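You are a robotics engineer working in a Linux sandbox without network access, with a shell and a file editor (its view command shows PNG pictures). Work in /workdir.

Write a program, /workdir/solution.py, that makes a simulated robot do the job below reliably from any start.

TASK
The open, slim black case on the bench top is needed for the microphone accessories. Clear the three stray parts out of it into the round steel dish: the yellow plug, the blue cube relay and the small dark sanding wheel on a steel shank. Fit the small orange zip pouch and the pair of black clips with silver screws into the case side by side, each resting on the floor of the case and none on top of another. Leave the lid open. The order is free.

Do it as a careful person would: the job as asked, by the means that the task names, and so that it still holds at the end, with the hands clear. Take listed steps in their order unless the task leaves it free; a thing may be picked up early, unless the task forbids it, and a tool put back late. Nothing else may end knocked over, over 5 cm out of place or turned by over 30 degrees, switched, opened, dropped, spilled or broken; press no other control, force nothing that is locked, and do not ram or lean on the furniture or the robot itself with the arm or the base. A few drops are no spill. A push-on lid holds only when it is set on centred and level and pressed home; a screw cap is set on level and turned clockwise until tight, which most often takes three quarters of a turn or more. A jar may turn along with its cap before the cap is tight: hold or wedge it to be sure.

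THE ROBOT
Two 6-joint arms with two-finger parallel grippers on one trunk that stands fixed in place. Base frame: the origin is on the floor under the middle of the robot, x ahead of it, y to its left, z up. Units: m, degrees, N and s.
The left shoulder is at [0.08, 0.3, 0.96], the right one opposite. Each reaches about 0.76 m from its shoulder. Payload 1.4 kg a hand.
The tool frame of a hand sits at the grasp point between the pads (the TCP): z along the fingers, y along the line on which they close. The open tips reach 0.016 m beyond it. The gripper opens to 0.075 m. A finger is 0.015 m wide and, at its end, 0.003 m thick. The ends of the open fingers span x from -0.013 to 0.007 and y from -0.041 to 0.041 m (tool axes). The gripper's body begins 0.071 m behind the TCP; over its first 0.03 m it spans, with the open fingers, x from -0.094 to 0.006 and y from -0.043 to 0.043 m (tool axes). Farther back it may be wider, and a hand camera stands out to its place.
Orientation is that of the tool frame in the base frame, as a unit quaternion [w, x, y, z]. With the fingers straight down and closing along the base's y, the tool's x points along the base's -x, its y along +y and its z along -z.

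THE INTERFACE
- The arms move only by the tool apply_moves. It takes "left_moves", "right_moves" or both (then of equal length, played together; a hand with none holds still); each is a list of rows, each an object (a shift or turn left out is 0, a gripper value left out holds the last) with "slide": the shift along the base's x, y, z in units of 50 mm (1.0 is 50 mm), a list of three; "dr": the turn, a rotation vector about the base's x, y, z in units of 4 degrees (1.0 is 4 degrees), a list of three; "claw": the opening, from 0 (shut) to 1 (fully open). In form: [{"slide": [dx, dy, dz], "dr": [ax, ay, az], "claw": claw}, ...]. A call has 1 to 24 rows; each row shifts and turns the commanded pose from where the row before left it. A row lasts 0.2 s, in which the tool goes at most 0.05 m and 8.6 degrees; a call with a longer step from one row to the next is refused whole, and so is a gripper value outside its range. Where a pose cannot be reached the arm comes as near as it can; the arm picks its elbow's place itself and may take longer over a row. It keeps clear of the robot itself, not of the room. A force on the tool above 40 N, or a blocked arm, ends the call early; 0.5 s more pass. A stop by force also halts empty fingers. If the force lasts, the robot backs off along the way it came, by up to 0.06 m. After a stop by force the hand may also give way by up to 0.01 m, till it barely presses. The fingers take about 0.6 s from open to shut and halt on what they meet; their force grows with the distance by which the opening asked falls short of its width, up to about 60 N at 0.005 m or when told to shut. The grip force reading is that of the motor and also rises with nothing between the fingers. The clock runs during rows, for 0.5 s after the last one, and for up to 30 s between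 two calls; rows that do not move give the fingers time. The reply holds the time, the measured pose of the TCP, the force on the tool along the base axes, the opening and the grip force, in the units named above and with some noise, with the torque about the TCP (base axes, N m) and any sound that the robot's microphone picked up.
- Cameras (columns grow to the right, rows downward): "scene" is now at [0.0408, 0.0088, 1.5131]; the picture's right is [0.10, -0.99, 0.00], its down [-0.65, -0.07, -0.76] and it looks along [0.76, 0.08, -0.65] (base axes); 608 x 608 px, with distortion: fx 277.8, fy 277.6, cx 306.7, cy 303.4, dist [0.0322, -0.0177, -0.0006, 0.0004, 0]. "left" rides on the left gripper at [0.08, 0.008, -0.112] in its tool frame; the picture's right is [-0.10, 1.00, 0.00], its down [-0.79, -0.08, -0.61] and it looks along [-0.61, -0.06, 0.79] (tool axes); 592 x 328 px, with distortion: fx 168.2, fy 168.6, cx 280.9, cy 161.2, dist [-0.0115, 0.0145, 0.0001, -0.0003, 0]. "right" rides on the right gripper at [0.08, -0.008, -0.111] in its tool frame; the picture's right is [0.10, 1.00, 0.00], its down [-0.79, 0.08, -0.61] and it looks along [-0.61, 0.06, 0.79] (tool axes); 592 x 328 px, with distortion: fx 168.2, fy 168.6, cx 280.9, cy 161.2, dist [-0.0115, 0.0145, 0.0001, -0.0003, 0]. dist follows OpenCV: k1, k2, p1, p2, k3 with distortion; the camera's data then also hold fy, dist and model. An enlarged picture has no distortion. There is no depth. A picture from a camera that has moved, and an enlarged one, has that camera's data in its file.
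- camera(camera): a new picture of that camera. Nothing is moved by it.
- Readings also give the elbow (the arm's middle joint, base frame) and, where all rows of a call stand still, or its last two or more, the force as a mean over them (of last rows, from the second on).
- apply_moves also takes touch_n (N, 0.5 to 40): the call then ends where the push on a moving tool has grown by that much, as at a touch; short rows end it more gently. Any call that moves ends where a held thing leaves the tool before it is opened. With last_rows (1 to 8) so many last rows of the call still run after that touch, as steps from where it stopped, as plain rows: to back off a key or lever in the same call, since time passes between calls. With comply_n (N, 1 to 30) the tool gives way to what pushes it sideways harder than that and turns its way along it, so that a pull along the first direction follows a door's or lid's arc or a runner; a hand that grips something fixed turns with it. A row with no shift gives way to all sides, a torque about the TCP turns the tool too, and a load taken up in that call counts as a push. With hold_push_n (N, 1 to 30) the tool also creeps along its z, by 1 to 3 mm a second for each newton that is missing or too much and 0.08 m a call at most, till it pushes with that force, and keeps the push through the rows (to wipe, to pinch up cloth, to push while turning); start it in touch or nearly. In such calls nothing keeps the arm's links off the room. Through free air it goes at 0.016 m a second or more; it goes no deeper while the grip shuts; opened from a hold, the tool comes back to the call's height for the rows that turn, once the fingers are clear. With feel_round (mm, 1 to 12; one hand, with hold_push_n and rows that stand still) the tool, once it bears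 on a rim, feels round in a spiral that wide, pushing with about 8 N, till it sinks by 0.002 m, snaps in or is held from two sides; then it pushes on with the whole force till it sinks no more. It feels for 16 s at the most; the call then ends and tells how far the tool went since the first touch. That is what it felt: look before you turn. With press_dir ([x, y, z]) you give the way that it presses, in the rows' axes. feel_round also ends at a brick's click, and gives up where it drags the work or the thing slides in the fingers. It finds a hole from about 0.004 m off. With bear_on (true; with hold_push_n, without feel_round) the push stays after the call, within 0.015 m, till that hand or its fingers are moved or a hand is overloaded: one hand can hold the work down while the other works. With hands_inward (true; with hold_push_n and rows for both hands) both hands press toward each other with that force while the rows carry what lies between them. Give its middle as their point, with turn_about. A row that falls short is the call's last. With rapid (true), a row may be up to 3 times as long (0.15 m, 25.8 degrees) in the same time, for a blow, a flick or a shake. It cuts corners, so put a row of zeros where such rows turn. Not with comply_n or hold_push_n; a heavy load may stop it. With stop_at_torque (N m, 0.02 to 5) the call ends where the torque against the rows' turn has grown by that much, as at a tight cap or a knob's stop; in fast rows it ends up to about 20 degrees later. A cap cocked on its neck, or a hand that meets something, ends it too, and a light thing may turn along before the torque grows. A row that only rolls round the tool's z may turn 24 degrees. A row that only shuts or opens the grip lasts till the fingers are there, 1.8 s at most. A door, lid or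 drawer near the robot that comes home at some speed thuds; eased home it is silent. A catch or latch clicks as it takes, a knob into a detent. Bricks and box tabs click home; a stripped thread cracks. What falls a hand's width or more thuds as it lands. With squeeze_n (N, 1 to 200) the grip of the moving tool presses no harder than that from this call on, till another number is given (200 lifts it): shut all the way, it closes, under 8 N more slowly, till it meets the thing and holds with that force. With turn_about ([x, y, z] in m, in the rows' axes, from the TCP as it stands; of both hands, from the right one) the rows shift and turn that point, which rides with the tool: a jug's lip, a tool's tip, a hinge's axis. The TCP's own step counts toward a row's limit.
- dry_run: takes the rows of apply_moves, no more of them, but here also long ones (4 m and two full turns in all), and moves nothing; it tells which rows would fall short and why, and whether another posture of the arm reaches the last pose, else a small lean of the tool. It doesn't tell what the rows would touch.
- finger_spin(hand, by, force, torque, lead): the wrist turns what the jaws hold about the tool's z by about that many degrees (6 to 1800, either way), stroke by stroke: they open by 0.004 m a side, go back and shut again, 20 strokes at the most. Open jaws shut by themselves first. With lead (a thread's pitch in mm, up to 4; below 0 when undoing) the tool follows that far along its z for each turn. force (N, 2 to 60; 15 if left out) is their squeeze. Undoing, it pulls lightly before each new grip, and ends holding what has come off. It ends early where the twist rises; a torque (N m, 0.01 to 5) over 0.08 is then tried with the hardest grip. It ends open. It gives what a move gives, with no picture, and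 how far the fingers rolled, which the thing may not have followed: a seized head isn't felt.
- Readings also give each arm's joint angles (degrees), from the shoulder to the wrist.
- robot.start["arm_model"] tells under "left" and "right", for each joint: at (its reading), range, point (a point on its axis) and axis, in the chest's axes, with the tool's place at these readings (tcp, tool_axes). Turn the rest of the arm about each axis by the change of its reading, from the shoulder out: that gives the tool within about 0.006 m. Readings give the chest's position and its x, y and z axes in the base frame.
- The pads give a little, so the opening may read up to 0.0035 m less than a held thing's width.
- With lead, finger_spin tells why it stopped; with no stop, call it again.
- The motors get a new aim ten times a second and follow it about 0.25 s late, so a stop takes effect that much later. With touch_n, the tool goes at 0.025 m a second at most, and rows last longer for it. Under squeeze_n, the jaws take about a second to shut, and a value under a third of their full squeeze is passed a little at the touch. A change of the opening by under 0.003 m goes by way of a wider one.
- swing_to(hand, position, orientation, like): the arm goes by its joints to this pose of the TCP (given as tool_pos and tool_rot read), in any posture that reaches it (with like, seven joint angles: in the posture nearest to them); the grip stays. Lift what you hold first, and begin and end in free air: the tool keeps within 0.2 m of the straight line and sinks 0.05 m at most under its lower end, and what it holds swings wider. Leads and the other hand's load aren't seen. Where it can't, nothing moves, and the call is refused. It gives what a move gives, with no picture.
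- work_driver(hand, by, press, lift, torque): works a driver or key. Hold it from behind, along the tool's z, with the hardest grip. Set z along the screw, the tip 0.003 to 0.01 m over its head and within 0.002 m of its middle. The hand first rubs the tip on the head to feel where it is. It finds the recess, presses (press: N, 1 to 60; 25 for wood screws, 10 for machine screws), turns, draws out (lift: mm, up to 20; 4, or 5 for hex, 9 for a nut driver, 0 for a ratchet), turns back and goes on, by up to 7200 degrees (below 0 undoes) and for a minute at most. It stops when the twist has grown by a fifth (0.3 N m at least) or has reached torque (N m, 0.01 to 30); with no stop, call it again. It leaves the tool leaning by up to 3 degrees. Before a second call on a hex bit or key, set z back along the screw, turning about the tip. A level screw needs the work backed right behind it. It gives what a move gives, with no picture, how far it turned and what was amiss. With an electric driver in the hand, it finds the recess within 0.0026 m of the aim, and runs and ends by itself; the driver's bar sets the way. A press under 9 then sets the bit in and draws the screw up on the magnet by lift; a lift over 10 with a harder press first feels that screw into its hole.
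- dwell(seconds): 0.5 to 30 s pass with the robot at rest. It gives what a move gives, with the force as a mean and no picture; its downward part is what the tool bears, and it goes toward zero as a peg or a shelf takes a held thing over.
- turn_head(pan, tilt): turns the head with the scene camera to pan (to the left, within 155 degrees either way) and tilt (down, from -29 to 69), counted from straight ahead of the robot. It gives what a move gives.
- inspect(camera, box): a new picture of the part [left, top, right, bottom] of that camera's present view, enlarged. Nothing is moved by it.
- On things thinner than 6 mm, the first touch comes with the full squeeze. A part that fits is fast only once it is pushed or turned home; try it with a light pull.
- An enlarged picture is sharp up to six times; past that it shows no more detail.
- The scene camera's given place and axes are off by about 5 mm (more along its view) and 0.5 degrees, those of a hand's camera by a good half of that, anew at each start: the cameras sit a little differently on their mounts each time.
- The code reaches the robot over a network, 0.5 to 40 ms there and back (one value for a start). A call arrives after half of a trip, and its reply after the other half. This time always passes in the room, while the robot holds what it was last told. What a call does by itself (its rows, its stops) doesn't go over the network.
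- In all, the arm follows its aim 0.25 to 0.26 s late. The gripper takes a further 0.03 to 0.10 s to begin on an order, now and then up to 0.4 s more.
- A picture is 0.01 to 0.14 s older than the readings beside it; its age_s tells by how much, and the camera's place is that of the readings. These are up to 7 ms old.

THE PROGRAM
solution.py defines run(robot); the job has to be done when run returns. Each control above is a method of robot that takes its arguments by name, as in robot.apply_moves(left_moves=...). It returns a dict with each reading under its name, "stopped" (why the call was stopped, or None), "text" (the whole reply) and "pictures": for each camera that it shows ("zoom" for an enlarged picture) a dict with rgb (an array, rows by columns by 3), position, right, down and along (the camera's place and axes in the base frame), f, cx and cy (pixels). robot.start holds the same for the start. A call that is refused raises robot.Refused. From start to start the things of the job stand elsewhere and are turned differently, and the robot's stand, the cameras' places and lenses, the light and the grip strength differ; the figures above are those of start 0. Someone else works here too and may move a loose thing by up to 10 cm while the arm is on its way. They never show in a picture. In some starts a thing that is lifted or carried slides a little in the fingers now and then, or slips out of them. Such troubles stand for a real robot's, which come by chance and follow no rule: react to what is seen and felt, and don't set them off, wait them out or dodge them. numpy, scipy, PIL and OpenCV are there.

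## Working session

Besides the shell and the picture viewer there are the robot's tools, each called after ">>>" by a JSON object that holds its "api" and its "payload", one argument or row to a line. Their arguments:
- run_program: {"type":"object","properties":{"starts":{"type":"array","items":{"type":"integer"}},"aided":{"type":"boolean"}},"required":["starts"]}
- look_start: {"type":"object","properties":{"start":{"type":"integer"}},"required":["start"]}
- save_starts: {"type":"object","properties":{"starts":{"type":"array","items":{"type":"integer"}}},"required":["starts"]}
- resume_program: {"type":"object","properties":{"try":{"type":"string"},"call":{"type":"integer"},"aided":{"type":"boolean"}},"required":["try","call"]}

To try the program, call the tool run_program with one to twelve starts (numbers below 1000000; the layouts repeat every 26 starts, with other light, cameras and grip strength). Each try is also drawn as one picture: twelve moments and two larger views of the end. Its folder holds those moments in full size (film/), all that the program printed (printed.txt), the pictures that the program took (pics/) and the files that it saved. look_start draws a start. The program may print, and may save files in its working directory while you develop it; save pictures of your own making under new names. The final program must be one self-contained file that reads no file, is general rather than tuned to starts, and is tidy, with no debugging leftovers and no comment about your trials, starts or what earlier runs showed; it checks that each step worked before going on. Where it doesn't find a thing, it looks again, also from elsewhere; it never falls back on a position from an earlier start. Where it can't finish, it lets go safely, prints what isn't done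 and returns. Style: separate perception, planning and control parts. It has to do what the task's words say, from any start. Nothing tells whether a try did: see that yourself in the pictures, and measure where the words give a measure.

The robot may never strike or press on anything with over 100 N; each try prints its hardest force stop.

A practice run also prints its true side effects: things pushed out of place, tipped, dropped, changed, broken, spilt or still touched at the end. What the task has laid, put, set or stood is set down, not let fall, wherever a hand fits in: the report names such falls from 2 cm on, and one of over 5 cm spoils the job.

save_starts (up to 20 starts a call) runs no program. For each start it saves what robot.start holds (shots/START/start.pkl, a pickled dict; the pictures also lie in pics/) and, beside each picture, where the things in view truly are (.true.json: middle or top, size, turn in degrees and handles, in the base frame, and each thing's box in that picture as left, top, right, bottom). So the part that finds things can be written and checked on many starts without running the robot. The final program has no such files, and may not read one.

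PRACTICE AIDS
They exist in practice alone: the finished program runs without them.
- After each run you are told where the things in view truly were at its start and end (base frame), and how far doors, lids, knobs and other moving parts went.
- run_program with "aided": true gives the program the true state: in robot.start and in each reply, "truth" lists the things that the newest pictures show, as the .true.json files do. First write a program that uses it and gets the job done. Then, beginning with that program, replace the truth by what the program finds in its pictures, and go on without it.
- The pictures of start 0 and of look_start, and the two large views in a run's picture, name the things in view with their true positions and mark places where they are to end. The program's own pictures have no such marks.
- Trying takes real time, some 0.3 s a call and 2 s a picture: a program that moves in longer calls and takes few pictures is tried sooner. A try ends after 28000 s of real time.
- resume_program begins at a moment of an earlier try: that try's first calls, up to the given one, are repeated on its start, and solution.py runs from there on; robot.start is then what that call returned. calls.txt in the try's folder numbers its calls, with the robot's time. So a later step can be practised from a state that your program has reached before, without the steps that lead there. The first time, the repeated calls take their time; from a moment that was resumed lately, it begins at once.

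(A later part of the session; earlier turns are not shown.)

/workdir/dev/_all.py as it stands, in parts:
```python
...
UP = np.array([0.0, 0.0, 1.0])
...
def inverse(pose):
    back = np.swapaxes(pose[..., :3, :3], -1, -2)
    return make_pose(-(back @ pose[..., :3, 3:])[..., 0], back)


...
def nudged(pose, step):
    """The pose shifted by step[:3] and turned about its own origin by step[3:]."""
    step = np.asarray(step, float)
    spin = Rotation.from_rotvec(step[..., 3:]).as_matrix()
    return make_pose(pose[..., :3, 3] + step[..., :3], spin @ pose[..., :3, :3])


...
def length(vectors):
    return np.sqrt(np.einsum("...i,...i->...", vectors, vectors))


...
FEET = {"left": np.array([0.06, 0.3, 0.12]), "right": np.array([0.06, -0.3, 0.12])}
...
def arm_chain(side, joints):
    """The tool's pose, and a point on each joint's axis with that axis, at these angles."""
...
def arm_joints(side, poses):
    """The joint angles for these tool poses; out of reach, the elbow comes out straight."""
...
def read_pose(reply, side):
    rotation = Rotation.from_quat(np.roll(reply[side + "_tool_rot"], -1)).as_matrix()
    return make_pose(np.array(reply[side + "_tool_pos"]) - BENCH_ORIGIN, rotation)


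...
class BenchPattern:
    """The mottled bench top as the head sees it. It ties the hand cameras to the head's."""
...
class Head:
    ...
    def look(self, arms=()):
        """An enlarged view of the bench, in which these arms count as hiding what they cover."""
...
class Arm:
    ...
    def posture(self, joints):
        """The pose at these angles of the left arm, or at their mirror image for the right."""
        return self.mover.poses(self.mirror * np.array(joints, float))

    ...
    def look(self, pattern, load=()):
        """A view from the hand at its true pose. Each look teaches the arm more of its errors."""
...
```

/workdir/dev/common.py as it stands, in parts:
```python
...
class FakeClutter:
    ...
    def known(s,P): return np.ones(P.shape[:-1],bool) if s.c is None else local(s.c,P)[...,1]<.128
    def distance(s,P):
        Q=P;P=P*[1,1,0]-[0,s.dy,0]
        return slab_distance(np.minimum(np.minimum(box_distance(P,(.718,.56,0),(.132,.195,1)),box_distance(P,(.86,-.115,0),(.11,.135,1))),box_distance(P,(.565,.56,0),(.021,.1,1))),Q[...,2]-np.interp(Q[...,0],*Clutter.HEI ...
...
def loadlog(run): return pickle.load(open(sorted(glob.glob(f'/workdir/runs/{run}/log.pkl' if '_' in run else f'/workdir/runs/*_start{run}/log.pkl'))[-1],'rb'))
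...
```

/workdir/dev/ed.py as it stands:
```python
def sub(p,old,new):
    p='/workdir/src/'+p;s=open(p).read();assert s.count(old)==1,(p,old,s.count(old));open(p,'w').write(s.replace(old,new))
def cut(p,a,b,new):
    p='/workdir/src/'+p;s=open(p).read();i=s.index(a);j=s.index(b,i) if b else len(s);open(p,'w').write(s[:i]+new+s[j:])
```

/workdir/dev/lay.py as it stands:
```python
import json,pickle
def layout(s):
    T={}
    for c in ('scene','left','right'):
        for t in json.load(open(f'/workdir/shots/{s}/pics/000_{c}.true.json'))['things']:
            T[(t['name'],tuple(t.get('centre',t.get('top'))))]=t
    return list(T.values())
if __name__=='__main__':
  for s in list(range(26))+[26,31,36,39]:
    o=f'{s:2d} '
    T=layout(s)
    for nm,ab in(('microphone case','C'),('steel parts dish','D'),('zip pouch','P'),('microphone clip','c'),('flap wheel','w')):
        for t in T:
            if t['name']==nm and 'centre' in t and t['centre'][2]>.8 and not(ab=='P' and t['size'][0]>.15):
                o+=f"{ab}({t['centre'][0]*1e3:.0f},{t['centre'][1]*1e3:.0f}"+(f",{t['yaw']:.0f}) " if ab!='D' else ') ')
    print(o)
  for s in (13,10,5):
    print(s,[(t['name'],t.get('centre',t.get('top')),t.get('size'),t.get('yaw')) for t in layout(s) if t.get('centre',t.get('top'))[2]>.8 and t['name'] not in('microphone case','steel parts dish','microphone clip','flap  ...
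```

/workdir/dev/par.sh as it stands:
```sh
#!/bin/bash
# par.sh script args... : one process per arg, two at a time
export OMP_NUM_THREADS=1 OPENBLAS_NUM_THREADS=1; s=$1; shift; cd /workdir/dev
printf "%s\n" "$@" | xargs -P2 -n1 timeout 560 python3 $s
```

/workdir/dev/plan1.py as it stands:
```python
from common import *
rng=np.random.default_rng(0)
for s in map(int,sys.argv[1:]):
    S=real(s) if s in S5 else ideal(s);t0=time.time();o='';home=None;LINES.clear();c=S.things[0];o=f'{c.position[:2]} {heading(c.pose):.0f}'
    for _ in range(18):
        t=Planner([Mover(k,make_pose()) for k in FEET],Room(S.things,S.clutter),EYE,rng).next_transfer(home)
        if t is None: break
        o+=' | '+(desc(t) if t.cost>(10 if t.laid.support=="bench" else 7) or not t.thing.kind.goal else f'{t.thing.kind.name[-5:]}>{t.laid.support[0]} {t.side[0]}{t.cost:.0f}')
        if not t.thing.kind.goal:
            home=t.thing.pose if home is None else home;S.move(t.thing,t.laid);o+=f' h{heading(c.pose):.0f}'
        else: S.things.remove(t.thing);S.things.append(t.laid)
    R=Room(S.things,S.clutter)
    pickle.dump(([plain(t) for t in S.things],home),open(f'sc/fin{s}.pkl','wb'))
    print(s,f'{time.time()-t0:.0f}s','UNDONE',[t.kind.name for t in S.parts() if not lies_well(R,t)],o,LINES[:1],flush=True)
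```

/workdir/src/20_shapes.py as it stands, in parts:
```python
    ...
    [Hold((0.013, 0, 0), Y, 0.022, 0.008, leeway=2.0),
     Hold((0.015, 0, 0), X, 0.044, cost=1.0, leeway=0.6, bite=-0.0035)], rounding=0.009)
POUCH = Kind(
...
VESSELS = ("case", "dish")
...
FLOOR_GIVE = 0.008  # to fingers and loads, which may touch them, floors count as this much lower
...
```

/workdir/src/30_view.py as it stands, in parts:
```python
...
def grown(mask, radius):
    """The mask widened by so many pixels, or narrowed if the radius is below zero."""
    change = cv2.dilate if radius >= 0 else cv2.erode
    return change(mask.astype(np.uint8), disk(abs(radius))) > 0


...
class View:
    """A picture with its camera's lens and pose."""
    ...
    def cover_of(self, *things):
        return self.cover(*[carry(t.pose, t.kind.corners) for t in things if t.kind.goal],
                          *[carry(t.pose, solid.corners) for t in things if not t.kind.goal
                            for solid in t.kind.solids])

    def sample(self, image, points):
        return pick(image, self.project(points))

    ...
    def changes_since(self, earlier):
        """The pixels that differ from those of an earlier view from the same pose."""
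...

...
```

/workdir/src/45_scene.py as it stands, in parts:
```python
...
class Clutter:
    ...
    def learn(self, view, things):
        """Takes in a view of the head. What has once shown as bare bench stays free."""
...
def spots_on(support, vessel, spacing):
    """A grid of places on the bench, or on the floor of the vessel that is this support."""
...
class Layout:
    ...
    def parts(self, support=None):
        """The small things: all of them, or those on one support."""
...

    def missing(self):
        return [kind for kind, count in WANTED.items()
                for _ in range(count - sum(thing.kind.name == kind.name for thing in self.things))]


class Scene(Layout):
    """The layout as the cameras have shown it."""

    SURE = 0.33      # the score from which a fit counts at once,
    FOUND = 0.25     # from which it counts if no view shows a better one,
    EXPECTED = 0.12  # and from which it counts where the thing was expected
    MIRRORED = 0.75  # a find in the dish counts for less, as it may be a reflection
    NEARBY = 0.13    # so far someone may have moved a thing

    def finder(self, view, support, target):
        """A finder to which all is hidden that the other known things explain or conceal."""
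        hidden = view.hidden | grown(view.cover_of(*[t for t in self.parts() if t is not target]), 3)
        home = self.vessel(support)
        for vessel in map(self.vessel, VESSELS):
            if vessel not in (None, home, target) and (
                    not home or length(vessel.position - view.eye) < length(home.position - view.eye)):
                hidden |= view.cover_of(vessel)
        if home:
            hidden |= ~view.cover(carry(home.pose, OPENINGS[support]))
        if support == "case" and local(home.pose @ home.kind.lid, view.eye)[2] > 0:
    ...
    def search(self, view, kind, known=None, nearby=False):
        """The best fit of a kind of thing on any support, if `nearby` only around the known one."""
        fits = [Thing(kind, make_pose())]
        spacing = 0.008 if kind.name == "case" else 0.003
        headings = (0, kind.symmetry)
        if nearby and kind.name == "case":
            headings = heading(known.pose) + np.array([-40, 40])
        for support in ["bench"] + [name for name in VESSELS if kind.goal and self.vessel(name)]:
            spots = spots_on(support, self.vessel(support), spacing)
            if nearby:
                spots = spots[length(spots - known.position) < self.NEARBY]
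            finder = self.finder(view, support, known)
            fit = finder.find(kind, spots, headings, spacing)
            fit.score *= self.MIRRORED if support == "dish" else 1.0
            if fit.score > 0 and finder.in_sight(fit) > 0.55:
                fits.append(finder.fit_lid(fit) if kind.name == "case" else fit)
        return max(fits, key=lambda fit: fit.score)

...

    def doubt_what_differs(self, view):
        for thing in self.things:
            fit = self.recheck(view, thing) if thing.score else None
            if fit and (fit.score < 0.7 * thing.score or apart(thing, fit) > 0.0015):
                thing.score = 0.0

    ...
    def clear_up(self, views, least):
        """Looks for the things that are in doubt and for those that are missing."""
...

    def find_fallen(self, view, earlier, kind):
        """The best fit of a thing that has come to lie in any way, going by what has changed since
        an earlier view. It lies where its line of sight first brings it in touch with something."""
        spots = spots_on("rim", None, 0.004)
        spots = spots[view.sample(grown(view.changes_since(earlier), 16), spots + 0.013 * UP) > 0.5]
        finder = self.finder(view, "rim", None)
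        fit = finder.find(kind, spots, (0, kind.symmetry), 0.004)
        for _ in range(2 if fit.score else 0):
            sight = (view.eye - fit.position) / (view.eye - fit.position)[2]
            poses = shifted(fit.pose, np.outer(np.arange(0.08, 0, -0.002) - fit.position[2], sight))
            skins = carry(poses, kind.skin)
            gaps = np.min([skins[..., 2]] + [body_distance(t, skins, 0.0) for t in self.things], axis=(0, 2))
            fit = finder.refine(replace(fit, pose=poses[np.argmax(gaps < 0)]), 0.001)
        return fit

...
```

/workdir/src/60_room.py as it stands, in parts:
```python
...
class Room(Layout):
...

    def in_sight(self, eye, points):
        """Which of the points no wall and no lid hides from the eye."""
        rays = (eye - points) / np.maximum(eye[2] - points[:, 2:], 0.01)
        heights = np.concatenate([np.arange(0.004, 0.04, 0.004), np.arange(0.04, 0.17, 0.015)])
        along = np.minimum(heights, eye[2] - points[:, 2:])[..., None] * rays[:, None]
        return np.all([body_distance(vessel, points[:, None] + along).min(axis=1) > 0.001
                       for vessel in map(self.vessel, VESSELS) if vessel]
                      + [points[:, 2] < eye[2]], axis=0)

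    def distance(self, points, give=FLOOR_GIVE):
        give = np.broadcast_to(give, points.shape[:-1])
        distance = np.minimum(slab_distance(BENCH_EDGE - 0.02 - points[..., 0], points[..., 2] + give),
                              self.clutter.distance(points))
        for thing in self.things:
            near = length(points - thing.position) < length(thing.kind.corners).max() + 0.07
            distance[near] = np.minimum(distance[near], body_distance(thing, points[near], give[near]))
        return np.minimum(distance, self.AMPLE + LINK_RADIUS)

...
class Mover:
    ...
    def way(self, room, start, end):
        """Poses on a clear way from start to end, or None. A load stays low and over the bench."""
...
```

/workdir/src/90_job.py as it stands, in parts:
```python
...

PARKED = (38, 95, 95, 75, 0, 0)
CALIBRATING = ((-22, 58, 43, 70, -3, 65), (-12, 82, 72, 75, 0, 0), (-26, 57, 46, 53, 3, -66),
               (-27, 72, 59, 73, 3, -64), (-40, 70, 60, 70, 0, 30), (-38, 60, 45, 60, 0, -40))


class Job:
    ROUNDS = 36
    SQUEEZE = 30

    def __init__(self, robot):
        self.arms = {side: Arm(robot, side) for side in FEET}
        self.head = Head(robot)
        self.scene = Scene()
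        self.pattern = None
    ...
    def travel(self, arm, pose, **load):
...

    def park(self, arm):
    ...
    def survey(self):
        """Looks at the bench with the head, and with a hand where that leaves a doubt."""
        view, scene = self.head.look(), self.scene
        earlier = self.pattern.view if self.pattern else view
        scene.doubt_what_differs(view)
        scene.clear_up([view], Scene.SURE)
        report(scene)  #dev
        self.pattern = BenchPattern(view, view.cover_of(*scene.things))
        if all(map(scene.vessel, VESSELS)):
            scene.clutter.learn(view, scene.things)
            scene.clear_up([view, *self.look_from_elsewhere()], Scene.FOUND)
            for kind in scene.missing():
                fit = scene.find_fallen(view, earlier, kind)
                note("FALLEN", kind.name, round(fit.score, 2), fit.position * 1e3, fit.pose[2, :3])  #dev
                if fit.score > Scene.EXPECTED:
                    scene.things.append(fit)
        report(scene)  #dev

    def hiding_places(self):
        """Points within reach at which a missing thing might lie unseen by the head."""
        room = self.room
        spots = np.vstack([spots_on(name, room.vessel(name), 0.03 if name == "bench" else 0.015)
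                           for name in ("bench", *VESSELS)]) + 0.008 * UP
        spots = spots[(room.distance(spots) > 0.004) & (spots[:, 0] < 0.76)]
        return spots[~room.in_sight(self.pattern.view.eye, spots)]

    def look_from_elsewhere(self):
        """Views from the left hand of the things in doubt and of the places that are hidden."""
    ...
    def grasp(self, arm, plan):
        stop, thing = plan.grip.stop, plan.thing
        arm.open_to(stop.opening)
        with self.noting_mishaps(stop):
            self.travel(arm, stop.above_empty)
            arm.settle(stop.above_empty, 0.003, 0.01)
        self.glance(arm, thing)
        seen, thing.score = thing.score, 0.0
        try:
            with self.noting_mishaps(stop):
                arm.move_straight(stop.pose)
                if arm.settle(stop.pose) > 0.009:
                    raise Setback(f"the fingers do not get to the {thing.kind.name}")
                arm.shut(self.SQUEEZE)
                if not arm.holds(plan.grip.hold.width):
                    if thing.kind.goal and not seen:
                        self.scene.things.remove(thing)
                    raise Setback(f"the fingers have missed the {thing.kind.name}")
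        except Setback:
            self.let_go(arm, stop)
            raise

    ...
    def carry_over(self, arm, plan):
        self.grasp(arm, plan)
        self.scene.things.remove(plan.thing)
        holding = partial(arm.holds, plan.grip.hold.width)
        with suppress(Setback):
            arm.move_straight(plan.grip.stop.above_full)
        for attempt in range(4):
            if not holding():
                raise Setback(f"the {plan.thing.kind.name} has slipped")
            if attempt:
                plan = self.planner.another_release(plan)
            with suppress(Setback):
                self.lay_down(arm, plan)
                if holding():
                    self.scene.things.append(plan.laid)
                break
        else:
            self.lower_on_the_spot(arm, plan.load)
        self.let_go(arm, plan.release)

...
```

```bash
cd /workdir/dev && cat > e.py <<'EOF'
from ed import *
sub('20_shapes.py','X, 0.044, cost=1.0, leeway=0.6, bite=-0.0035)','X, 0.044, cost=3.5, leeway=0.6, bite=-0.0035)')
s=open('/workdir/src/60_room.py').read()
i=s.index('    def in_sight(self, eye, points):');j=s.index('    def distance(self, points, give=FLOOR_GIVE):')
sight=s[i:j];open('/workdir/src/60_room.py','w').write(s[:i]+s[j:])
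sub('45_scene.py','''for thing in self.things))]


class Scene(Layout):''','''for thing in self.things))]

'''+sight+'''
class Scene(Layout):''')
sub('45_scene.py','''    NEARBY = 0.13    # so far someone may have moved a thing
''','''    NEARBY = 0.13    # so far someone may have moved a thing

    overview = None   # the newest view of the head
    all_known = None  # its last view in which no thing was missing, and what the parts covered in it
''')
sub('45_scene.py','''                spots = spots[length(spots - known.position) < self.NEARBY]
''','''                spots = spots[length(spots - known.position) < self.NEARBY]
            elif not known and self.all_known:
                spots = spots[self.may_hold_a_lost_thing(spots)]
''')
sub('45_scene.py','''    def doubt_what_differs(self, view):
''','''    def take_out(self, thing):
        if not self.missing():
            self.all_known = self.overview, self.overview.cover_of(*self.parts())
        self.things.remove(thing)

    def may_hold_a_lost_thing(self, spots):
        """Which spots the head does not see, or sees changed since all things were known."""
        view, (earlier, covered) = self.overview, self.all_known
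        changed = view.sample(grown(view.changes_since(earlier) | covered, 16), spots + 0.013 * UP)
        return (changed > 0.5) | ~self.in_sight(view.eye, spots + 0.013 * UP)

    def doubt_what_differs(self, view):
        self.overview = view
''')
cut('45_scene.py','    def find_fallen(','        finder = self.finder(view, "rim", None)','''    def find_fallen(self, kind):
        """The best fit of a lost thing that has come to lie in any way. It lies where the head's
        line of sight first brings it in touch with something."""
        view, spots = self.overview, spots_on("rim", None, 0.004)
        spots = spots[self.in_sight(view.eye, spots + 0.013 * UP) & (self.clutter.distance(spots) > 0)]
        spots = spots[self.may_hold_a_lost_thing(spots)]
''')
sub('90_job.py','''        earlier = self.pattern.view if self.pattern else view
''','')
sub('90_job.py','''        self.pattern = BenchPattern(view, view.cover_of(*scene.things))
        if all(map(scene.vessel, VESSELS)):
            scene.clutter.learn(view, scene.things)
            scene.clear_up([view, *self.look_from_elsewhere()], Scene.FOUND)
            for kind in scene.missing():
                fit = scene.find_fallen(view, earlier, kind)
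''','''        self.pattern = BenchPattern(view, view.cover_of(*scene.things))
        if not all(map(scene.vessel, VESSELS)):
            scene.clear_up([self.head.look(), *self.look_over_the_edge()], Scene.SURE)
        if all(map(scene.vessel, VESSELS)):
            scene.clutter.learn(view, scene.things)
            scene.clear_up([view, *self.look_from_elsewhere()], Scene.FOUND)
            for kind in scene.missing() if scene.all_known else ():
                fit = scene.find_fallen(kind)
''')
sub('90_job.py','''    def hiding_places(self):''','''    def look_over_the_edge(self):
        """Views from both hands, held so high that they meet nothing on an unknown bench."""
        for arm in self.arms.values():
            with suppress(Setback):
                self.travel(arm, arm.posture(OVERLOOKING))
                yield arm.look(self.pattern)
            self.park(arm)

    def hiding_places(self):''')
sub('90_job.py','''                        self.scene.things.remove(thing)''','''                        self.scene.take_out(thing)''')
sub('90_job.py','''        self.scene.things.remove(plan.thing)''','''        self.scene.take_out(plan.thing)''')
sub('90_job.py','''PARKED = (38, 95, 95, 75, 0, 0)
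''','''PARKED = (38, 95, 95, 75, 0, 0)
OVERLOOKING = (-15, 100, 70, 70, 0, 0)
''')
EOF
python3 e.py && cat > t.py <<'EOF'
from common import *
L=loadlog('012_start31');st=L[0][2]
mount=inverse(read_pose(st,'left'))@View(st['pictures']['left']).pose
for j in (PARKED,OVERLOOKING,(-15,95,65,55,0,0),(-15,90,65,50,0,0),(-15,85,70,35,0,0))+CALIBRATING:
    P=arm_chain('left',np.array(j,float))[0];C=P@mount
    print(j,P[:3,3],P[:3,2],'cam',C[:3,3],C[:3,2],C[:3,3]-C[:3,2]*C[2,3]/C[2,2])
EOF
python3 t.py
```

```text
(38, 95, 95, 75, 0, 0) [0.27 0.47 0.14] [ 0.2   0.16 -0.97] cam [0.18 0.41 0.23] [ 0.66  0.44 -0.61] [0.43 0.57 0.  ]
(-15, 100, 70, 70, 0, 0) [0.4  0.21 0.32] [ 0.74 -0.2  -0.64] cam [0.27 0.25 0.33] [ 0.95 -0.32 -0.04] [ 7.82 -2.26  0.  ]
(-15, 95, 65, 55, 0, 0) [0.46 0.19 0.37] [ 0.88 -0.23 -0.42] cam [0.33 0.24 0.34] [ 0.93 -0.31  0.22] [-1.12  0.72  0.  ]
(-15, 90, 65, 50, 0, 0) [0.49 0.18 0.35] [ 0.88 -0.23 -0.42] cam [0.36 0.23 0.32] [ 0.93 -0.31  0.22] [-1.01  0.69  0.  ]
(-15, 85, 70, 35, 0, 0) [0.54 0.17 0.32] [ 0.91 -0.24 -0.34] cam [0.41 0.21 0.29] [ 0.9 -0.3  0.3] [-0.45  0.5   0.  ]
(-22, 58, 43, 70, -3, 65) [0.56 0.15 0.2 ] [ 0.55 -0.17 -0.82] cam [0.51 0.25 0.28] [ 0.39 -0.74 -0.55] [ 0.71 -0.13  0.  ]
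(-12, 82, 72, 75, 0, 0) [0.42 0.22 0.19] [ 0.41 -0.09 -0.91] cam [0.3  0.26 0.26] [ 0.85 -0.24 -0.46] [0.78 0.12 0.  ]
(-26, 57, 46, 53, 3, -66) [0.56 0.   0.22] [ 0.64 -0.37 -0.67] cam [ 0.43 -0.    0.27] [ 0.94  0.09 -0.32] [1.2  0.07 0.  ]
(-27, 72, 59, 73, 3, -64) [0.44 0.05 0.21] [ 0.42 -0.27 -0.86] cam [0.33 0.04 0.29] [ 0.83  0.12 -0.55] [0.77 0.1  0.  ]
(-40, 70, 60, 70, 0, 30) [0.42 0.03 0.18] [ 0.38 -0.32 -0.87] cam [0.36 0.14 0.25] [ 0.4  -0.8  -0.44] [ 0.59 -0.32 -0.  ]
(-38, 60, 45, 60, 0, -40) [ 0.47 -0.06  0.22] [ 0.56 -0.44 -0.71] cam [ 0.34 -0.01  0.25] [ 0.94 -0.29 -0.2 ] [ 1.51 -0.38  0.  ]
```

```bash
cd /workdir/dev && python3 - <<'EOF'
from ed import *
cut('90_job.py','OVERLOOKING = ','class Job','''OVERLOOKING = (-27, 72, 59, 73, 3, -64)
CALIBRATING = ((-22, 58, 43, 70, -3, 65), (-12, 82, 72, 75, 0, 0), (-26, 57, 46, 53, 3, -66),
               OVERLOOKING, (-40, 70, 60, 70, 0, 30), (-38, 60, 45, 60, 0, -40))


''')
EOF
(./par.sh plan1.py 0 1 2 3 4 5 6 7 8 9 10 11 12 13 14 15 16 17 18 19 20 21 22 23 24 25 > plan_all.txt 2>&1 &) ; sleep 570; cat plan_all.txt | cut -c1-600
```

```text
1 11s UNDONE [] [0.67 0.25] -91 | relay>d l4 |  plug>d l6 | wheel>dish(591,-156) l 7.5+3.8 [b0 t50 w44|b6 t55] | pouch>c l3 |  clip>c l1 |  clip>c l2 []
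0 24s UNDONE [] [0.67 0.2 ] -91 | relay>b l5 | relay>d r1 |  plug>b l7 |  plug>d r2 | wheel>bench(525,4) l 5.3+5.9 [b-25 t25 w22|b19 t19] | wheel>d r2 | pouch>c l3 |  clip>c l2 |  clip>c l2 []
2 21s UNDONE [] [0.67 0.2 ] -91 | relay>d l5 |  plug>b l6 |  plug>d r1 | wheel>bench(523,1) l 5.3+5.2 [b-25 t25 w22|b-22 t22] | wheel>d r2 | pouch>c l4 |  clip>c l1 |  clip>c l1 []
3 11s UNDONE [] [0.66 0.25] -94 | relay>d l2 |  plug>d l3 | wheel>dish(504,16) l 4.9+2.6 [b-20 t20 w22|b-17 t17] | pouch>c l3 |  clip>c l1 |  clip>c l1 []
4 11s UNDONE [] [0.67 0.2 ] -91 | relay>d l3 |  plug>d l5 | wheel>dish(636,-74) l 7.0+3.4 [b0 t45 w44|b6 t54] | pouch>c l5 |  clip>c l3 |  clip>c l2 []
6 11s UNDONE [] [0.67 0.25] -91 | relay>d l2 |  plug>d l5 | wheel>dish(625,-69) l 7.5+1.6 [b0 t50 w44|b-2 t52] | pouch>c l3 |  clip>c l1 |  clip>c l2 []
7 11s UNDONE [] [0.67 0.15] -91 | relay>d l3 |  plug>d l6 | wheel>dish(544,-160) l 6.6+4.8 [b-5 t40 w44|b6 t48] | pouch>c l4 |  clip>c l2 |  clip>c l1 []
8 12s UNDONE [] [0.67 0.2 ] -91 | relay>d l4 |  plug>d l7 | wheel>bench(534,-23) l 5.3+7.9 [b-25 t25 w22|b-17 t17] | wheel>d r5 | pouch>c l4 |  clip>c l4 |  clip>c l2 []
9 25s UNDONE [] [0.67 0.2 ] -91 | relay>b l5 | relay>d r1 |  plug>b l5 |  plug>d r2 | wheel>bench(528,-50) l 5.3+5.4 [b-25 t25 w22|b-25 t25] | wheel>d r3 | pouch>c l4 |  clip>c l2 |  clip>c l1 []
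5 194s UNDONE [] [0.67 0.09] 92 | pouch>b l5 |  clip>b l7 |  clip>b l7 | case>bench(561,114) l 2.8+2.8 [b15 t42 w26|b15 t42] h167 | relay>dish(568,-140) l 2.7+5.8 [b5 t45 w28|b8 t52] | wheel>b l9 | wheel>d r2 |  plug>bench(496,-65) l 2.1+8.7 [b0 t40 w26|b-3 t43] |  plug>d r2 | pouch>c l1 |  clip>c l2 |  clip>c l4 | case>bench(665,94) l 3.7+4.1 [b15 t38 w26|b15 t38] h92 ['[-1]    nearer inf 25 [((18.6), ([561., 114.]), (167.0)), ((18.8), ([556., 114.]), (-178.0)), ((18.9), ([561.,  94.]), (167.0)), ((18.9), ([556.,  94.]), (-178.0))]']
11 16s UNDONE [] [0.67 0.2 ] -90 | relay>d l7 |  plug>b l7 |  plug>d r1 | wheel>bench(543,-48) l 6.5+5.0 [b0 t40 w44|b0 t39] | wheel>d r2 | pouch>c l4 |  clip>c l1 |  clip>c l1 []
12 15s UNDONE [] [0.67 0.25] -92 | relay>d l3 |  plug>b l7 |  plug>d r2 | wheel>bench(514,30) l 5.5+7.7 [b-25 t25 w22|b9 t9] | wheel>d r4 | pouch>c l4 |  clip>c l2 |  clip>c l2 []
10 193s UNDONE [] [0.64 0.21] 98 | pouch>b l8 |  clip>b l5 |  clip>b l7 | case>bench(559,233) l 2.3+2.3 [b10 t46 w26|b10 t46] h173 | wheel>dish(603,-101) l 1.9+6.7 [b0 t45 w22|b-5 t46] | relay>dish(630,-74) l 2.7+7.7 [b5 t45 w28|b15 t52] |  plug>bench(488,-138) l 1.4+11.5 [b0 t35 w26|b11 t41] |  plug>d r4 | pouch>c l1 |  clip>c l7 |  clip>c l6 | case>bench(626,213) l 2.5+3.9 [b10 t31 w26|b10 t31] h98 ['[-1]    nearer inf 25 [((16.7), ([559., 233.]), (173.0)), ((16.8), ([559., 213.]), (173.0)), ((17.0), ([559., 193.]), (173.0)), ((17.1), ([559., 213.]), (-172.0))]']
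14 14s UNDONE [] [0.64 0.16] -92 | relay>d l6 | wheel>b l10 | wheel>d r3 |  plug>b l8 |  plug>d r3 | pouch>c l3 |  clip>c l1 |  clip>c l1 []
13 66s UNDONE [] [0.69 0.24] -6 | pouch>b l6 |  clip>b l6 | case>bench(586,238) l 0.8+0.6 [b-5 t21 w9|b-5 t21] h-6 | relay>d l3 | wheel>d l5 |  plug>dish(633,-40) l 2.0+5.3 [b0 t40 w26|b20 t49] | pouch>c l1 |  clip>c l2 |  clip>c l5 | case>bench(689,226) l 0.6+2.2 [b-5 t21 w9|b-5 t21] h-6 ['[-1]    nearer 60.4 12 [((12.5), ([586., 238.]), (-6.0)), ((12.5), ([612., 238.]), (-6.0)), ((12.8), ([559., 238.]), (-6.0)), ((12.8), ([586., 218.]), (-6.0))]']
16 9s UNDONE [] [0.67 0.2 ] -91 | relay>d l3 |  plug>d l5 | wheel>dish(624,-97) l 7.0+2.6 [b0 t45 w44|b0 t54] | pouch>c l4 |  clip>c l2 |  clip>c l2 []
17 9s UNDONE [] [0.65 0.19] -82 | relay>d l3 |  plug>d l7 | wheel>dish(594,-88) l 7.5+4.2 [b5 t40 w22|b-18 t48] | pouch>c l2 |  clip>c l1 |  clip>c l3 []
18 17s UNDONE [] [0.67 0.15] -91 | relay>d l4 |  plug>b l8 |  plug>d r3 | wheel>bench(536,11) l 6.6+9.5 [b-5 t40 w44|b-1 t41] | wheel>d r7 | pouch>c l4 |  clip>c l2 |  clip>c l2 []
19 12s UNDONE [] [0.63 0.23] -88 | relay>d l2 |  plug>d l3 | wheel>dish(546,-95) l 5.3+2.5 [b10 t41 w22|b-5 t48] | pouch>c l3 |  clip>c l1 |  clip>c l1 []
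15 108s UNDONE [] [0.64 0.18] 79 | pouch>b l6 |  clip>b l6 |  clip>b l7 | case>bench(562,178) l 6.5+7.0 [b-20 t32 w26|b-20 t32] h19 |  plug>d r4 | relay>b l7 | relay>d r2 | wheel>b l7 | wheel>d r3 | pouch>c l5 |  clip>c l2 |  clip>c l2 | case>bench(638,178) l 4.3+6.7 [b-15 t25 w26|b-15 t25] h67 ['[-1]    nearer inf 9 [((22.8), ([562., 178.]), (19.0)), ((23.4), ([583., 158.]), (4.0)), ((23.5), ([558., 158.]), (4.0)), ((23.7), ([562., 158.]), (19.0))]']
21 16s UNDONE [] [0.66 0.15] -91 | relay>d l5 |  plug>b l6 |  plug>d r2 | wheel>bench(546,-72) l 6.9+6.5 [b-5 t40 w44|b-0 t40] | wheel>d r4 | pouch>c l3 |  clip>c l1 |  clip>c l2 []
22 6s UNDONE [] [0.66 0.25] -90 | relay>d l2 | wheel>d l6 |  plug>d l3 | pouch>c l3 |  clip>c l2 |  clip>c l2 []
23 18s UNDONE [] [0.67 0.15] -91 | relay>d l5 |  plug>b l6 |  plug>d r1 | wheel>bench(544,-64) l 6.6+4.7 [b-5 t40 w44|b0 t39] | wheel>d r3 | pouch>c l4 |  clip>c l1 |  clip>c l2 []
24 78s UNDONE [] [0.69 0.15] 4 | pouch>b l5 |  clip>b l5 | case>bench(557,151) l 3.5+3.5 [b0 t45 w9|b0 t45] h4 |  plug>d r4 | relay>b l7 | relay>d r2 | wheel>b l7 | wheel>d r2 | pouch>c l4 |  clip>c l3 |  clip>c r4 | case>bench(686,151) l 2.2+2.6 [b0 t45 w9|b0 t45] h4 ['[-1]    nearer 82.2 12 [((16.5), ([557., 151.]), (4.0)), ((17.8), ([584., 151.]), (4.0)), ((19.2), ([610., 151.]), (4.0)), ((19.6), ([557., 131.]), (4.0))]']
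20 179s UNDONE [] [0.65 0.2 ] 100 | pouch>b l7 |  clip>b l7 |  clip>b l10 | case>bench(558,221) l 1.8+1.8 [b10 t36 w26|b10 t36] h175 | wheel>dish(589,-125) l 1.3+5.7 [b0 t40 w22|b9 t47] |  plug>b l9 |  plug>d r2 | relay>dish(544,-140) l 2.3+8.3 [b5 t40 w28|b-9 t48] | pouch>c l4 |  clip>c l2 |  clip>c l4 | case>bench(643,201) l 3.0+3.4 [b10 t36 w26|b10 t36] h100 ['[-1]    nearer inf 20 [((16.3), ([558., 221.]), (175.0)), ((16.4), ([558., 201.]), (175.0)), ((16.6), ([558., 181.]), (175.0)), ((16.7), ([560., 221.]), (-170.0))]']
```

```bash
cd /workdir && for f in runs/0*/notes.txt; do grep -A8 "PLAN wheel" $f | grep "PLAN wheel\|opening\|SETB" | awk -v f=$f '/PLAN/{printf "\n%s %s",f,$0; n=0; next} n<1{printf " => %s %s %s", $2,$3,$4; n++}'; done | cut -c6-150 | sed 's/.notes.txt//'; ls runs | tr '\n' ' '
```

```text
008_start12 [47] PLAN wheel>dish l 6.5+4.3 [b10 t41 w22|b-10 t53] => opening 20.2 of
008_start3 [46] PLAN wheel>dish l 5.0+1.8 [b-20 t20 w22|b11 t11] => opening 20.5 of
009_start13 [144] PLAN wheel>bench(505,-91) l 2.5+8.9 [b0 t40 w22|b18 t42] => opening 19.7 of
009_start13 [192] PLAN wheel>dish(645,-48) r 0.7+5.1 [b0 t35 w22|b-5 t43] => opening 19.7 of
009_start5 [160] PLAN wheel>bench(535,296) l 0.1+9.6 [b5 t5 w22|b4 t4] => opening 19.6 of
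009_start5 [198] PLAN wheel>dish(576,-142) l 0.7+14.2 [b0 t35 w22|b8 t53] => SETBACK the sanding
009_start5 [211] PLAN wheel>dish(585,-151) l 1.1+9.4 [b0 t45 w22|b5 t56] => opening 19.6 of
010_start1 [73] PLAN wheel>bench(535,49) l 3.2+8.4 [b-25 t25 w22|b-22 t22] => opening 20.7 of
010_start1 [115] PLAN wheel>dish(546,-155) r 0.7+6.4 [b0 t35 w22|b6 t31] => opening 19.4 of
010_start2 [69] PLAN wheel>bench(522,12) l 3.0+4.7 [b-20 t22 w22|b-12 t16] => opening 20.9 of
010_start2 [111] PLAN wheel>dish(600,-148) r 0.3+2.4 [b0 t25 w22|b-7 t24] => opening 19.6 of
010_start4 [69] PLAN wheel>bench(537,36) l 6.9+5.6 [b-25 t25 w22|b-19 t19] => opening 20.9 of
010_start4 [108] PLAN wheel>dish(600,-92) r 0.4+3.1 [b0 t30 w22|b-3 t33] => opening 19.6 of
010_start6 [148] PLAN wheel>dish(595,-22) l 1.4+2.6 [b0 t35 w22|b6 t44] => opening 19.6 of
010_start8 [76] PLAN wheel>bench(533,-27) l 5.7+5.3 [b-20 t21 w22|b-20 t21] => opening 21.0 of
010_start8 [116] PLAN wheel>dish(579,-173) r 0.3+1.9 [b0 t20 w22|b-9 t26] => opening 19.6 of
011_start13 [123] PLAN wheel>dish(598,-34) l 1.0+4.9 [b0 t40 w22|b4 t44] => opening 19.6 of
011_start15 [189] PLAN wheel>bench(531,50) l 0.7+5.8 [b0 t35 w22|b-0 t35] => opening 19.6 of
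011_start15 [219] PLAN wheel>dish(633,-130) r 0.5+2.3 [b0 t30 w22|b7 t34] => opening 19.6 of
011_start7 [73] PLAN wheel>dish(553,-181) l 4.0+4.0 [b0 t45 w44|b4 t55] => opening 44.3 of
012_start31 [221] PLAN wheel>dish(583,-199) r 5.9+7.8 [b5 t50 w22|b-21 t48] => opening 19.6 of
012_start35 [91] PLAN wheel>bench(567,-32) l 4.1+4.6 [b-5 t40 w44|b-0 t40] => opening 48.1 of
012_start35 [119] PLAN wheel>dish(629,-186) r 0.3+1.1 [b0 t25 w22|b-15 t29] => opening 19.8 of
012_start41 [249] PLAN wheel>bench(524,-127) l 2.6+5.8 [b-5 t45 w22|b1 t45] => opening 19.8 of
012_start41 [279] PLAN wheel>dish(639,-139) r 0.6+2.1 [b0 t30 w22|b6 t32] => opening 19.7 of
012_start50 [222] PLAN wheel>bench(575,-49) l 1.0+6.5 [b0 t40 w22|b-11 t42] => opening 19.8 of
012_start50 [250] PLAN wheel>dish(584,-181) r 0.7+1.4 [b0 t35 w22|b8 t34] => opening 19.6 of
013_start16 [134] PLAN wheel>dish(558,-67) l 4.4+4.1 [b-5 t35 w44|b-6 t41] => opening 48.2 of
013_start16 [157] PLAN wheel>dish(579,-106) l 1.4+2.1 [b0 t45 w22|b-13 t52] => opening 19.5 of
013_start22 [72] PLAN wheel>dish(544,-4) l 3.3+1.4 [b0 t35 w44|b-0 t37] => opening 19.3 of
013_start22 [90] PLAN wheel>dish(556,14) l 2.9+1.1 [b0 t35 w22|b9 t37] => SETBACK the sanding
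013_start22 [99] PLAN wheel>dish(556,14) l 2.9+1.4 [b0 t35 w22|b8 t30] => opening 19.9 of
013_start22 [120] PLAN wheel>dish(523,14) l 1.1+1.9 [b0 t20 w22|b-10 t26] => opening 19.5 of
013_start3 [68] PLAN wheel>dish(540,-32) l 4.1+1.4 [b-5 t30 w44|b3 t32] => opening 0.0 of
013_start3 [90] PLAN wheel>dish(525,-29) l 1.9+2.0 [b-5 t40 w22|b-9 t40] => SETBACK the sanding
013_start3 [98] PLAN wheel>dish(519,-35) l 2.9+1.3 [b-5 t40 w22|b0 t39] => opening 19.5 of
013_start3 [505] PLAN wheel>dish(516,10) l 20.2+2.4 [b20 t21 w44|b4 t7] => opening 0.0 of
013_start3 [539] PLAN wheel>dish(525,34) r 3.5+2.3 [b0 t35 w44|b-4 t31] => opening 47.9 of
003_start0 004_start0 004_start26 005_start10 005_start11 005_start12 005_start13 005_start15 005_start20 005_start21 005_start22 005_start24 005_start25 005_start3 005_start5 006_start0 006_start3 007_start12 007_start22 007_start3 008_start12 008_start22 008_start3 009_start13 009_start5 010_start1 010_start2 010_start4 010_start6 010_start8 010_start9 011_start13 011_start15 011_start5 011_start7 012_start31 012_start35 012_start36 012_start41 012_start50 013_start16 013_start22 013_start3 
```

```bash
cd /workdir/dev && cat q2.py; python3 q2.py 013_start22 78-86; python3 q2.py 013_start3 74-82;  python3 q2.py 012_start35 98-106; cat plan_all.txt | tail -1 | cut -c1-500
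```

```text
from common import *
L=[x for x in loadlog(sys.argv[1]) if x[0]!='keep'];np.set_printoptions(precision=0)
R=[tuple(map(int,a.split('-'))) for a in sys.argv[2:]]
cmd={s:read_pose(L[0][2],s) for s in FEET}
for i,(n,k,r) in enumerate(L):
    if n=='apply_moves':
        sd='left' if 'left_moves' in k else 'right';P=read_pose(r,sd);zs=[]
        for row in k[sd+'_moves']: cmd[sd]=nudged(cmd[sd],np.r_[np.array(row.get('slide',[0,0,0]))*.05,np.radians(row.get('dr',[0,0,0]))*4]);zs.append(cmd[sd][2,3]*1e3)
        st=step_between(cmd[sd],P)
        if any(a<=i<=b for a,b in R): print(i,len(zs),P[:3,3]*1e3,'lag',st[:3]*1e3,np.degrees(st[3:]),'F',np.array(r[sd+'_ft_force']),'cam',carry(P,np.array([[.088,0,-.122]]))[0]*1e3,'op',round(r[sd+'_opening']*1e3),'z',round(min(zs)),round(max(zs)))
        if r['stopped'] or 'out of reach' in r['text']: cmd[sd]=P
79 8 [639. 158.  53.] lag [1. 3. 4.] [ 0. -0.  0.] F [-14.   4.  -2.] cam [497. 188.  94.] op 55 z 49 91
80 1 [639. 157.  53.] lag [1. 5. 7.] [ 0. -1.  0.] F [-0.  1.  0.] cam [497. 188.  94.] op 55 z 46 46
81 1 [639. 154.  53.] lag [3. 5. 9.] [ 0. -1.  0.] F [1. 0. 2.] cam [498. 186.  93.] op 55 z 44 44
82 1 [640. 155.  49.] lag [5. 5. 8.] [ 0. -1.  0.] F [ 4. -0.  2.] cam [498. 186.  89.] op 55 z 41 41
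83 1 [638. 155.  42.] lag [4. 5. 1.] [ 1. -0.  0.] F [ 7. -0.  1.] cam [496. 185.  83.] op 55 z 41 41
84 1 [638. 155.  42.] lag [ 4.  6. -3.] [ 1. -0.  0.] F [ 2.  1. -1.] cam [496. 185.  83.] op 54 z 45 45
85 1 [634. 154.  42.] lag [ 0.  5. -3.] [1. 0. 0.] F [-3.  1. -1.] cam [493. 185.  85.] op 19 z 45 45
86 1 [633. 153.  43.] lag [-1.  4. -2.] [ 0.  0. -0.] F [-4.  0. -0.] cam [492. 185.  86.] op 55 z 45 45
75 7 [608. 158.  43.] lag [-4.  3.  2.] [0. 0. 0.] F [-8.  2. -2.] cam [472. 169. 106.] op 56 z 41 80
76 1 [615. 155.  43.] lag [-1.  3.  4.] [ 0. -1.  0.] F [-8.  3. -1.] cam [478. 167. 105.] op 56 z 40 40
77 1 [615. 154.  44.] lag [1. 3. 6.] [ 0. -1.  0.] F [1. 1. 1.] cam [478. 166. 105.] op 56 z 38 38
78 1 [612. 156.  34.] lag [ 1.  4. -2.] [ 0. -0.  0.] F [ 4. -1. -0.] cam [476. 167.  97.] op 56 z 36 36
79 1 [612. 156.  34.] lag [ 1.  5. -6.] [ 0. -0.  0.] F [-1.  1. -1.] cam [476. 167.  97.] op 56 z 40 40
80 1 [610. 155.  37.] lag [-2.  5. -7.] [1. 0. 0.] F [-5.  2. -2.] cam [474. 167. 101.] op 56 z 44 44
81 1 [611. 153.  42.] lag [-1.  3. -2.] [0. 0. 0.] F [10. -2.  1.] cam [475. 165. 105.] op 0 z 44 44
82 1 [611. 154.  42.] lag [-1.  4. -3.] [0. 0. 0.] F [-2.  1. -0.] cam [475. 166. 105.] op 55 z 44 44
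99 8 [627. 112.  34.] lag [-3.  1.  4.] [-0. -0.  0.] F [-10.   2.  -1.] cam [484. 116.  80.] op 55 z 30 73
100 1 [631. 111.  34.] lag [-2.  1.  7.] [-0. -1.  0.] F [-8.  3. -1.] cam [488. 115.  80.] op 55 z 28 28
101 1 [632. 110.  35.] lag [-0.  0. 10.] [-0. -1.  0.] F [-1.  0.  3.] cam [489. 115.  79.] op 55 z 25 25
102 1 [635. 110.  34.] lag [ 4. -0. 12.] [-1. -2.  0.] F [2. 0. 3.] cam [491. 115.  77.] op 55 z 22 22
103 1 [632. 112.  26.] lag [5. 1. 7.] [-0. -1.  0.] F [ 6. -1.  2.] cam [488. 116.  69.] op 55 z 19 19
104 1 [632. 111.  26.] lag [6. 1. 4.] [-0. -1.  0.] F [ 1. -0.  1.] cam [488. 115.  69.] op 55 z 21 21
105 1 [630. 111.  25.] lag [4. 1. 4.] [-0. -1.  0.] F [ 3. -1.  2.] cam [487. 115.  69.] op 48 z 21 21
106 7 [628. 117.  69.] lag [ -3.   2. -10.] [0. 1. 0.] F [-11.   3.  -4.] cam [486. 121. 118.] op 48 z 33 79
25 75s UNDONE [] [0.7  0.16] 1 |  clip>b l4 |  clip>b l6 | case>bench(556,136) l 3.0+3.0 [b0 t45 w9|b0 t45] h1 | relay>d l4 |  plug>d r5 | wheel>dish(511,-182) l 2.0+5.5 [b0 t45 w22|b-5 t51] | pouch>b l8 | pouch>c l7 |  clip>c l2 |  clip>c l5 | case>bench(687,156) l 1.6+4.1 [b10 t18 w9|b10 t18] h-11 ['[-1]    nearer 82.2 12 [((16.3), ([556., 136.]), (1.0)), ((16.5), ([556., 156.]), (1.0)), ((16.7), ([585., 136.]), (1.0)), ((16.8), ([585., 156.]), (1.0))]']
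```

```bash
cd /workdir/dev && cat > q3.py <<'EOF'
from common import *
L=[x for x in loadlog(sys.argv[1]) if x[0]!='keep'];np.set_printoptions(precision=2,formatter={'float':lambda x:f'{x:6.2f}'})
R=[tuple(map(int,a.split('-'))) for a in sys.argv[2:]]
cmd={s:read_pose(L[0][2],s) for s in FEET};pq={s:np.zeros(6) for s in FEET};pc=dict(pq)
for i,(n,k,r) in enumerate(L):
    if n=='apply_moves':
        sd='left' if 'left_moves' in k else 'right';P=read_pose(r,sd)
        for row in k[sd+'_moves']: cmd[sd]=nudged(cmd[sd],np.r_[np.array(row.get('slide',[0,0,0]))*.05,np.radians(row.get('dr',[0,0,0]))*4])
        q,c=arm_joints(sd,P),arm_joints(sd,cmd[sd])
        if any(a<=i<=b for a,b in R): print(i,'dc',c-pc[sd],'dq',q-pq[sd],'lag',c-q,'z',round(P[2,3]*1e3,1),'t',r['time'])
        pq[sd],pc[sd]=q,c
        if r['stopped'] or 'out of reach' in r['text']: cmd[sd]=P
EOF
python3 q3.py 013_start22 73-86; echo; python3 q3.py 013_start3 69-82; echo;  python3 q3.py 012_start35 93-114
```

```text
73 dc [  0.00   0.00   0.00   0.00   0.00   0.00] dq [  0.02  -0.01   0.01  -0.02   0.01   0.02] lag [ -0.19  -0.38   0.09  -0.32   0.27  -0.29] z 145.4 t 146.5
74 dc [-51.60 -47.85 -45.85 -22.33   1.33   0.83] dq [-51.48 -47.27 -44.72 -23.44   1.21   0.70] lag [ -0.31  -0.97  -1.03   0.79   0.39  -0.16] z 96.4 t 151.7
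75 dc [ -0.43  -0.13  -0.22   0.07  -0.26  -0.34] dq [ -0.37  -0.04  -0.34   0.38  -0.03  -0.11] lag [ -0.36  -1.06  -0.92   0.48   0.16  -0.38] z 97.4 t 152.4
79 dc [  0.21 -10.05  -7.95  -2.09   0.21   0.35] dq [  0.03 -10.54  -8.70  -1.56  -0.02   0.15] lag [ -0.18  -0.56  -0.17  -0.05   0.39  -0.19] z 53.3 t 155.4
80 dc [ -0.30  -0.08   0.45  -0.55  -0.19  -0.24] dq [ -0.07   0.04   0.20  -0.31   0.09   0.03] lag [ -0.42  -0.69   0.09  -0.28   0.12  -0.46] z 53.1 t 156.1
81 dc [ -0.22   0.04   0.65  -0.62  -0.13  -0.17] dq [ -0.27  -0.18  -0.29   0.01  -0.29  -0.17] lag [ -0.37  -0.47   1.02  -0.91   0.27  -0.46] z 53.1 t 156.9
82 dc [ -0.02   0.29   1.11  -0.81  -0.01  -0.02] dq [  0.01  -0.00   1.06  -1.40  -0.15   0.06] lag [ -0.40  -0.18   1.07  -0.32   0.41  -0.54] z 49.1 t 157.6
83 dc [ -0.08   0.63   1.15  -0.52  -0.05  -0.06] dq [ -0.05  -0.13   1.08  -0.60  -0.10  -0.14] lag [ -0.43   0.58   1.13  -0.24   0.46  -0.46] z 42.0 t 158.4
84 dc [ -0.04   0.04  -0.84   0.89  -0.03  -0.03] dq [ -0.01   0.10   0.12  -0.02  -0.00  -0.01] lag [ -0.46   0.52   0.17   0.66   0.44  -0.48] z 42.3 t 159.1
85 dc [  0.00   0.00   0.00   0.00   0.00   0.00] dq [ -0.10   0.15  -0.08   1.04   0.20  -0.05] lag [ -0.37   0.37   0.25  -0.38   0.24  -0.44] z 42.3 t 161.5
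86 dc [  0.00   0.00   0.00   0.00   0.00   0.00] dq [ -0.06   0.54   0.86  -0.62   0.29  -0.03] lag [ -0.31  -0.17  -0.61   0.24  -0.05  -0.40] z 43.5 t 162.4

69 dc [  0.00   0.00   0.00   0.00   0.00   0.00] dq [  0.26  -0.25  -0.28   0.22   0.23   0.12] lag [  0.03  -0.30  -0.61   0.32   0.42   0.26] z 137.2 t 143.4
70 dc [-52.41 -51.69 -54.88 -12.04  -0.16 -11.23] dq [-52.16 -51.14 -54.47 -12.19  -0.07 -11.24] lag [ -0.22  -0.85  -1.02   0.47   0.34   0.26] z 87.6 t 148.6
71 dc [ -0.29  -0.45  -0.80   0.35  -0.14  -0.25] dq [ -0.22  -0.58  -0.88   0.41  -0.03   0.02] lag [ -0.29  -0.72  -0.94   0.41   0.22  -0.01] z 86.8 t 149.3
75 dc [  0.28  -8.23  -4.88  -3.33   0.14   0.41] dq [  0.10  -7.46  -3.61  -3.38   0.13   0.42] lag [ -0.11  -1.49  -2.20   0.46   0.23  -0.01] z 42.8 t 152.0
76 dc [ -0.16  -1.78  -3.06   1.28  -0.08  -0.14] dq [ -0.12  -1.52  -2.71   0.35  -0.13  -0.07] lag [ -0.15  -1.75  -2.56   1.40   0.27  -0.08] z 43.5 t 152.7
77 dc [ -0.08   0.86   1.99  -1.12  -0.04  -0.07] dq [ -0.05   0.05   0.09  -0.14  -0.05  -0.03] lag [ -0.19  -0.94  -0.66   0.42   0.28  -0.12] z 43.7 t 153.4
78 dc [ -0.05   0.90   2.08  -1.18  -0.03  -0.05] dq [  0.01   0.12   2.20  -1.46  -0.08   0.02] lag [ -0.26  -0.15  -0.78   0.70   0.34  -0.19] z 34.1 t 154.2
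79 dc [ -0.09  -0.04  -0.99   0.95  -0.05  -0.08] dq [  0.01  -0.04  -0.11   0.18   0.03   0.00] lag [ -0.36  -0.16  -1.66   1.47   0.26  -0.27] z 34.1 t 154.9
80 dc [ -0.09  -0.18  -1.24   1.07  -0.05  -0.08] dq [ -0.13   0.07  -0.72   1.27  -0.04  -0.01] lag [ -0.33  -0.40  -2.19   1.26   0.26  -0.35] z 37.1 t 155.6
81 dc [  0.00   0.00   0.00   0.00   0.00   0.00] dq [ -0.11  -0.03  -1.09   0.78   0.16  -0.38] lag [ -0.22  -0.37  -1.09   0.49   0.09   0.03] z 42.1 t 158.3
82 dc [  0.00   0.00   0.00   0.00   0.00   0.00] dq [  0.14   0.06   0.22  -0.17   0.04   0.01] lag [ -0.36  -0.43  -1.31   0.65   0.05   0.02] z 41.6 t 160.3

93 dc [-58.16 -45.90 -41.79 -27.12  -9.40 -20.11] dq [-58.71 -45.02 -40.88 -26.43 -10.25 -21.45] lag [ -0.33  -1.30  -1.66   0.15   0.49   0.49] z 78.7 t 200.4
94 dc [ -0.79  -3.85  -5.59   0.56   0.65   0.52] dq [ -0.58  -3.85  -5.80   0.37   0.97   1.04] lag [ -0.55  -1.29  -1.44   0.34   0.17  -0.03] z 78.1 t 201.1
95 dc [ -0.60  -1.02  -1.79   0.84  -0.35  -0.49] dq [ -0.73  -0.80  -1.49   0.33  -0.19  -0.16] lag [ -0.42  -1.52  -1.75   0.86   0.01  -0.36] z 79.3 t 201.9
99 dc [  1.33 -11.38 -10.56  -1.04   0.97   1.15] dq [  0.91 -11.37 -10.28  -0.81   0.88   0.61] lag [ -0.00  -1.52  -2.03   0.63   0.09   0.19] z 33.6 t 204.7
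100 dc [ -0.01  -1.23  -1.82   0.59  -0.01  -0.01] dq [ -0.01  -0.86  -1.58   0.23  -0.04   0.04] lag [ -0.01  -1.89  -2.27   0.98   0.13   0.15] z 34.4 t 205.4
101 dc [ -0.02   0.15   0.93  -0.77  -0.01  -0.01] dq [ -0.01  -0.14  -0.19  -0.23   0.03   0.00] lag [ -0.02  -1.60  -1.16   0.44   0.09   0.13] z 34.6 t 206.2
102 dc [ -0.00   0.58   1.78  -1.19  -0.00  -0.00] dq [  0.07   0.23   0.90  -1.44   0.01  -0.00] lag [ -0.09  -1.24  -0.28   0.68   0.08   0.13] z 34.0 t 206.9
103 dc [ -0.08   1.19   2.85  -1.65  -0.04  -0.06] dq [  0.02   0.65   2.98  -2.17  -0.16   0.06] lag [ -0.19  -0.70  -0.41   1.20   0.20   0.00] z 25.9 t 207.7
104 dc [ -0.14   0.40   0.26   0.16  -0.08  -0.12] dq [ -0.10   0.02   0.08  -0.06  -0.03   0.03] lag [ -0.23  -0.32  -0.23   1.41   0.14  -0.14] z 25.7 t 208.4
105 dc [  0.00   0.00   0.00   0.00   0.00   0.00] dq [ -0.12  -0.02  -0.07   0.37  -0.21  -0.07] lag [ -0.11  -0.29  -0.17   1.05   0.35  -0.07] z 25.2 t 209.4
106 dc [  0.72  -2.01 -16.93  14.85   0.42   0.58] dq [  0.64  -1.70 -13.97  14.28   0.72   0.52] lag [ -0.03  -0.61  -3.13   1.62   0.05  -0.01] z 68.7 t 211.3
107 dc [-16.06   8.55  15.23  -6.56   2.85  10.20] dq [-15.73   8.14  13.62  -5.33   2.63  10.04] lag [ -0.36  -0.19  -1.52   0.38   0.27   0.15] z 73.9 t 213.7
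108 dc [ -0.43  -1.27  -2.31   1.06  -0.25  -0.35] dq [ -0.34  -0.28  -2.18   0.77   0.06  -0.09] lag [ -0.45  -1.19  -1.65   0.67  -0.04  -0.11] z 83.3 t 214.5
112 dc [  0.79  -6.97   1.39  -8.46   0.62   0.57] dq [  0.24  -7.20   0.72  -7.51   0.08   0.29] lag [  0.10  -0.97  -0.98  -0.29   0.51   0.17] z 21.1 t 217.6
113 dc [ -0.02  -1.24  -1.66   0.42  -0.01  -0.01] dq [ -0.03  -1.22  -1.31   0.36  -0.05  -0.05] lag [  0.12  -0.99  -1.33  -0.23   0.54   0.21] z 16.2 t 218.4
114 dc [  0.00   0.00   0.00   0.00   0.00   0.00] dq [  0.20  -0.20  -0.64  -0.24   0.52   0.23] lag [ -0.08  -0.78  -0.69   0.01   0.02  -0.02] z 18.5 t 219.6
```

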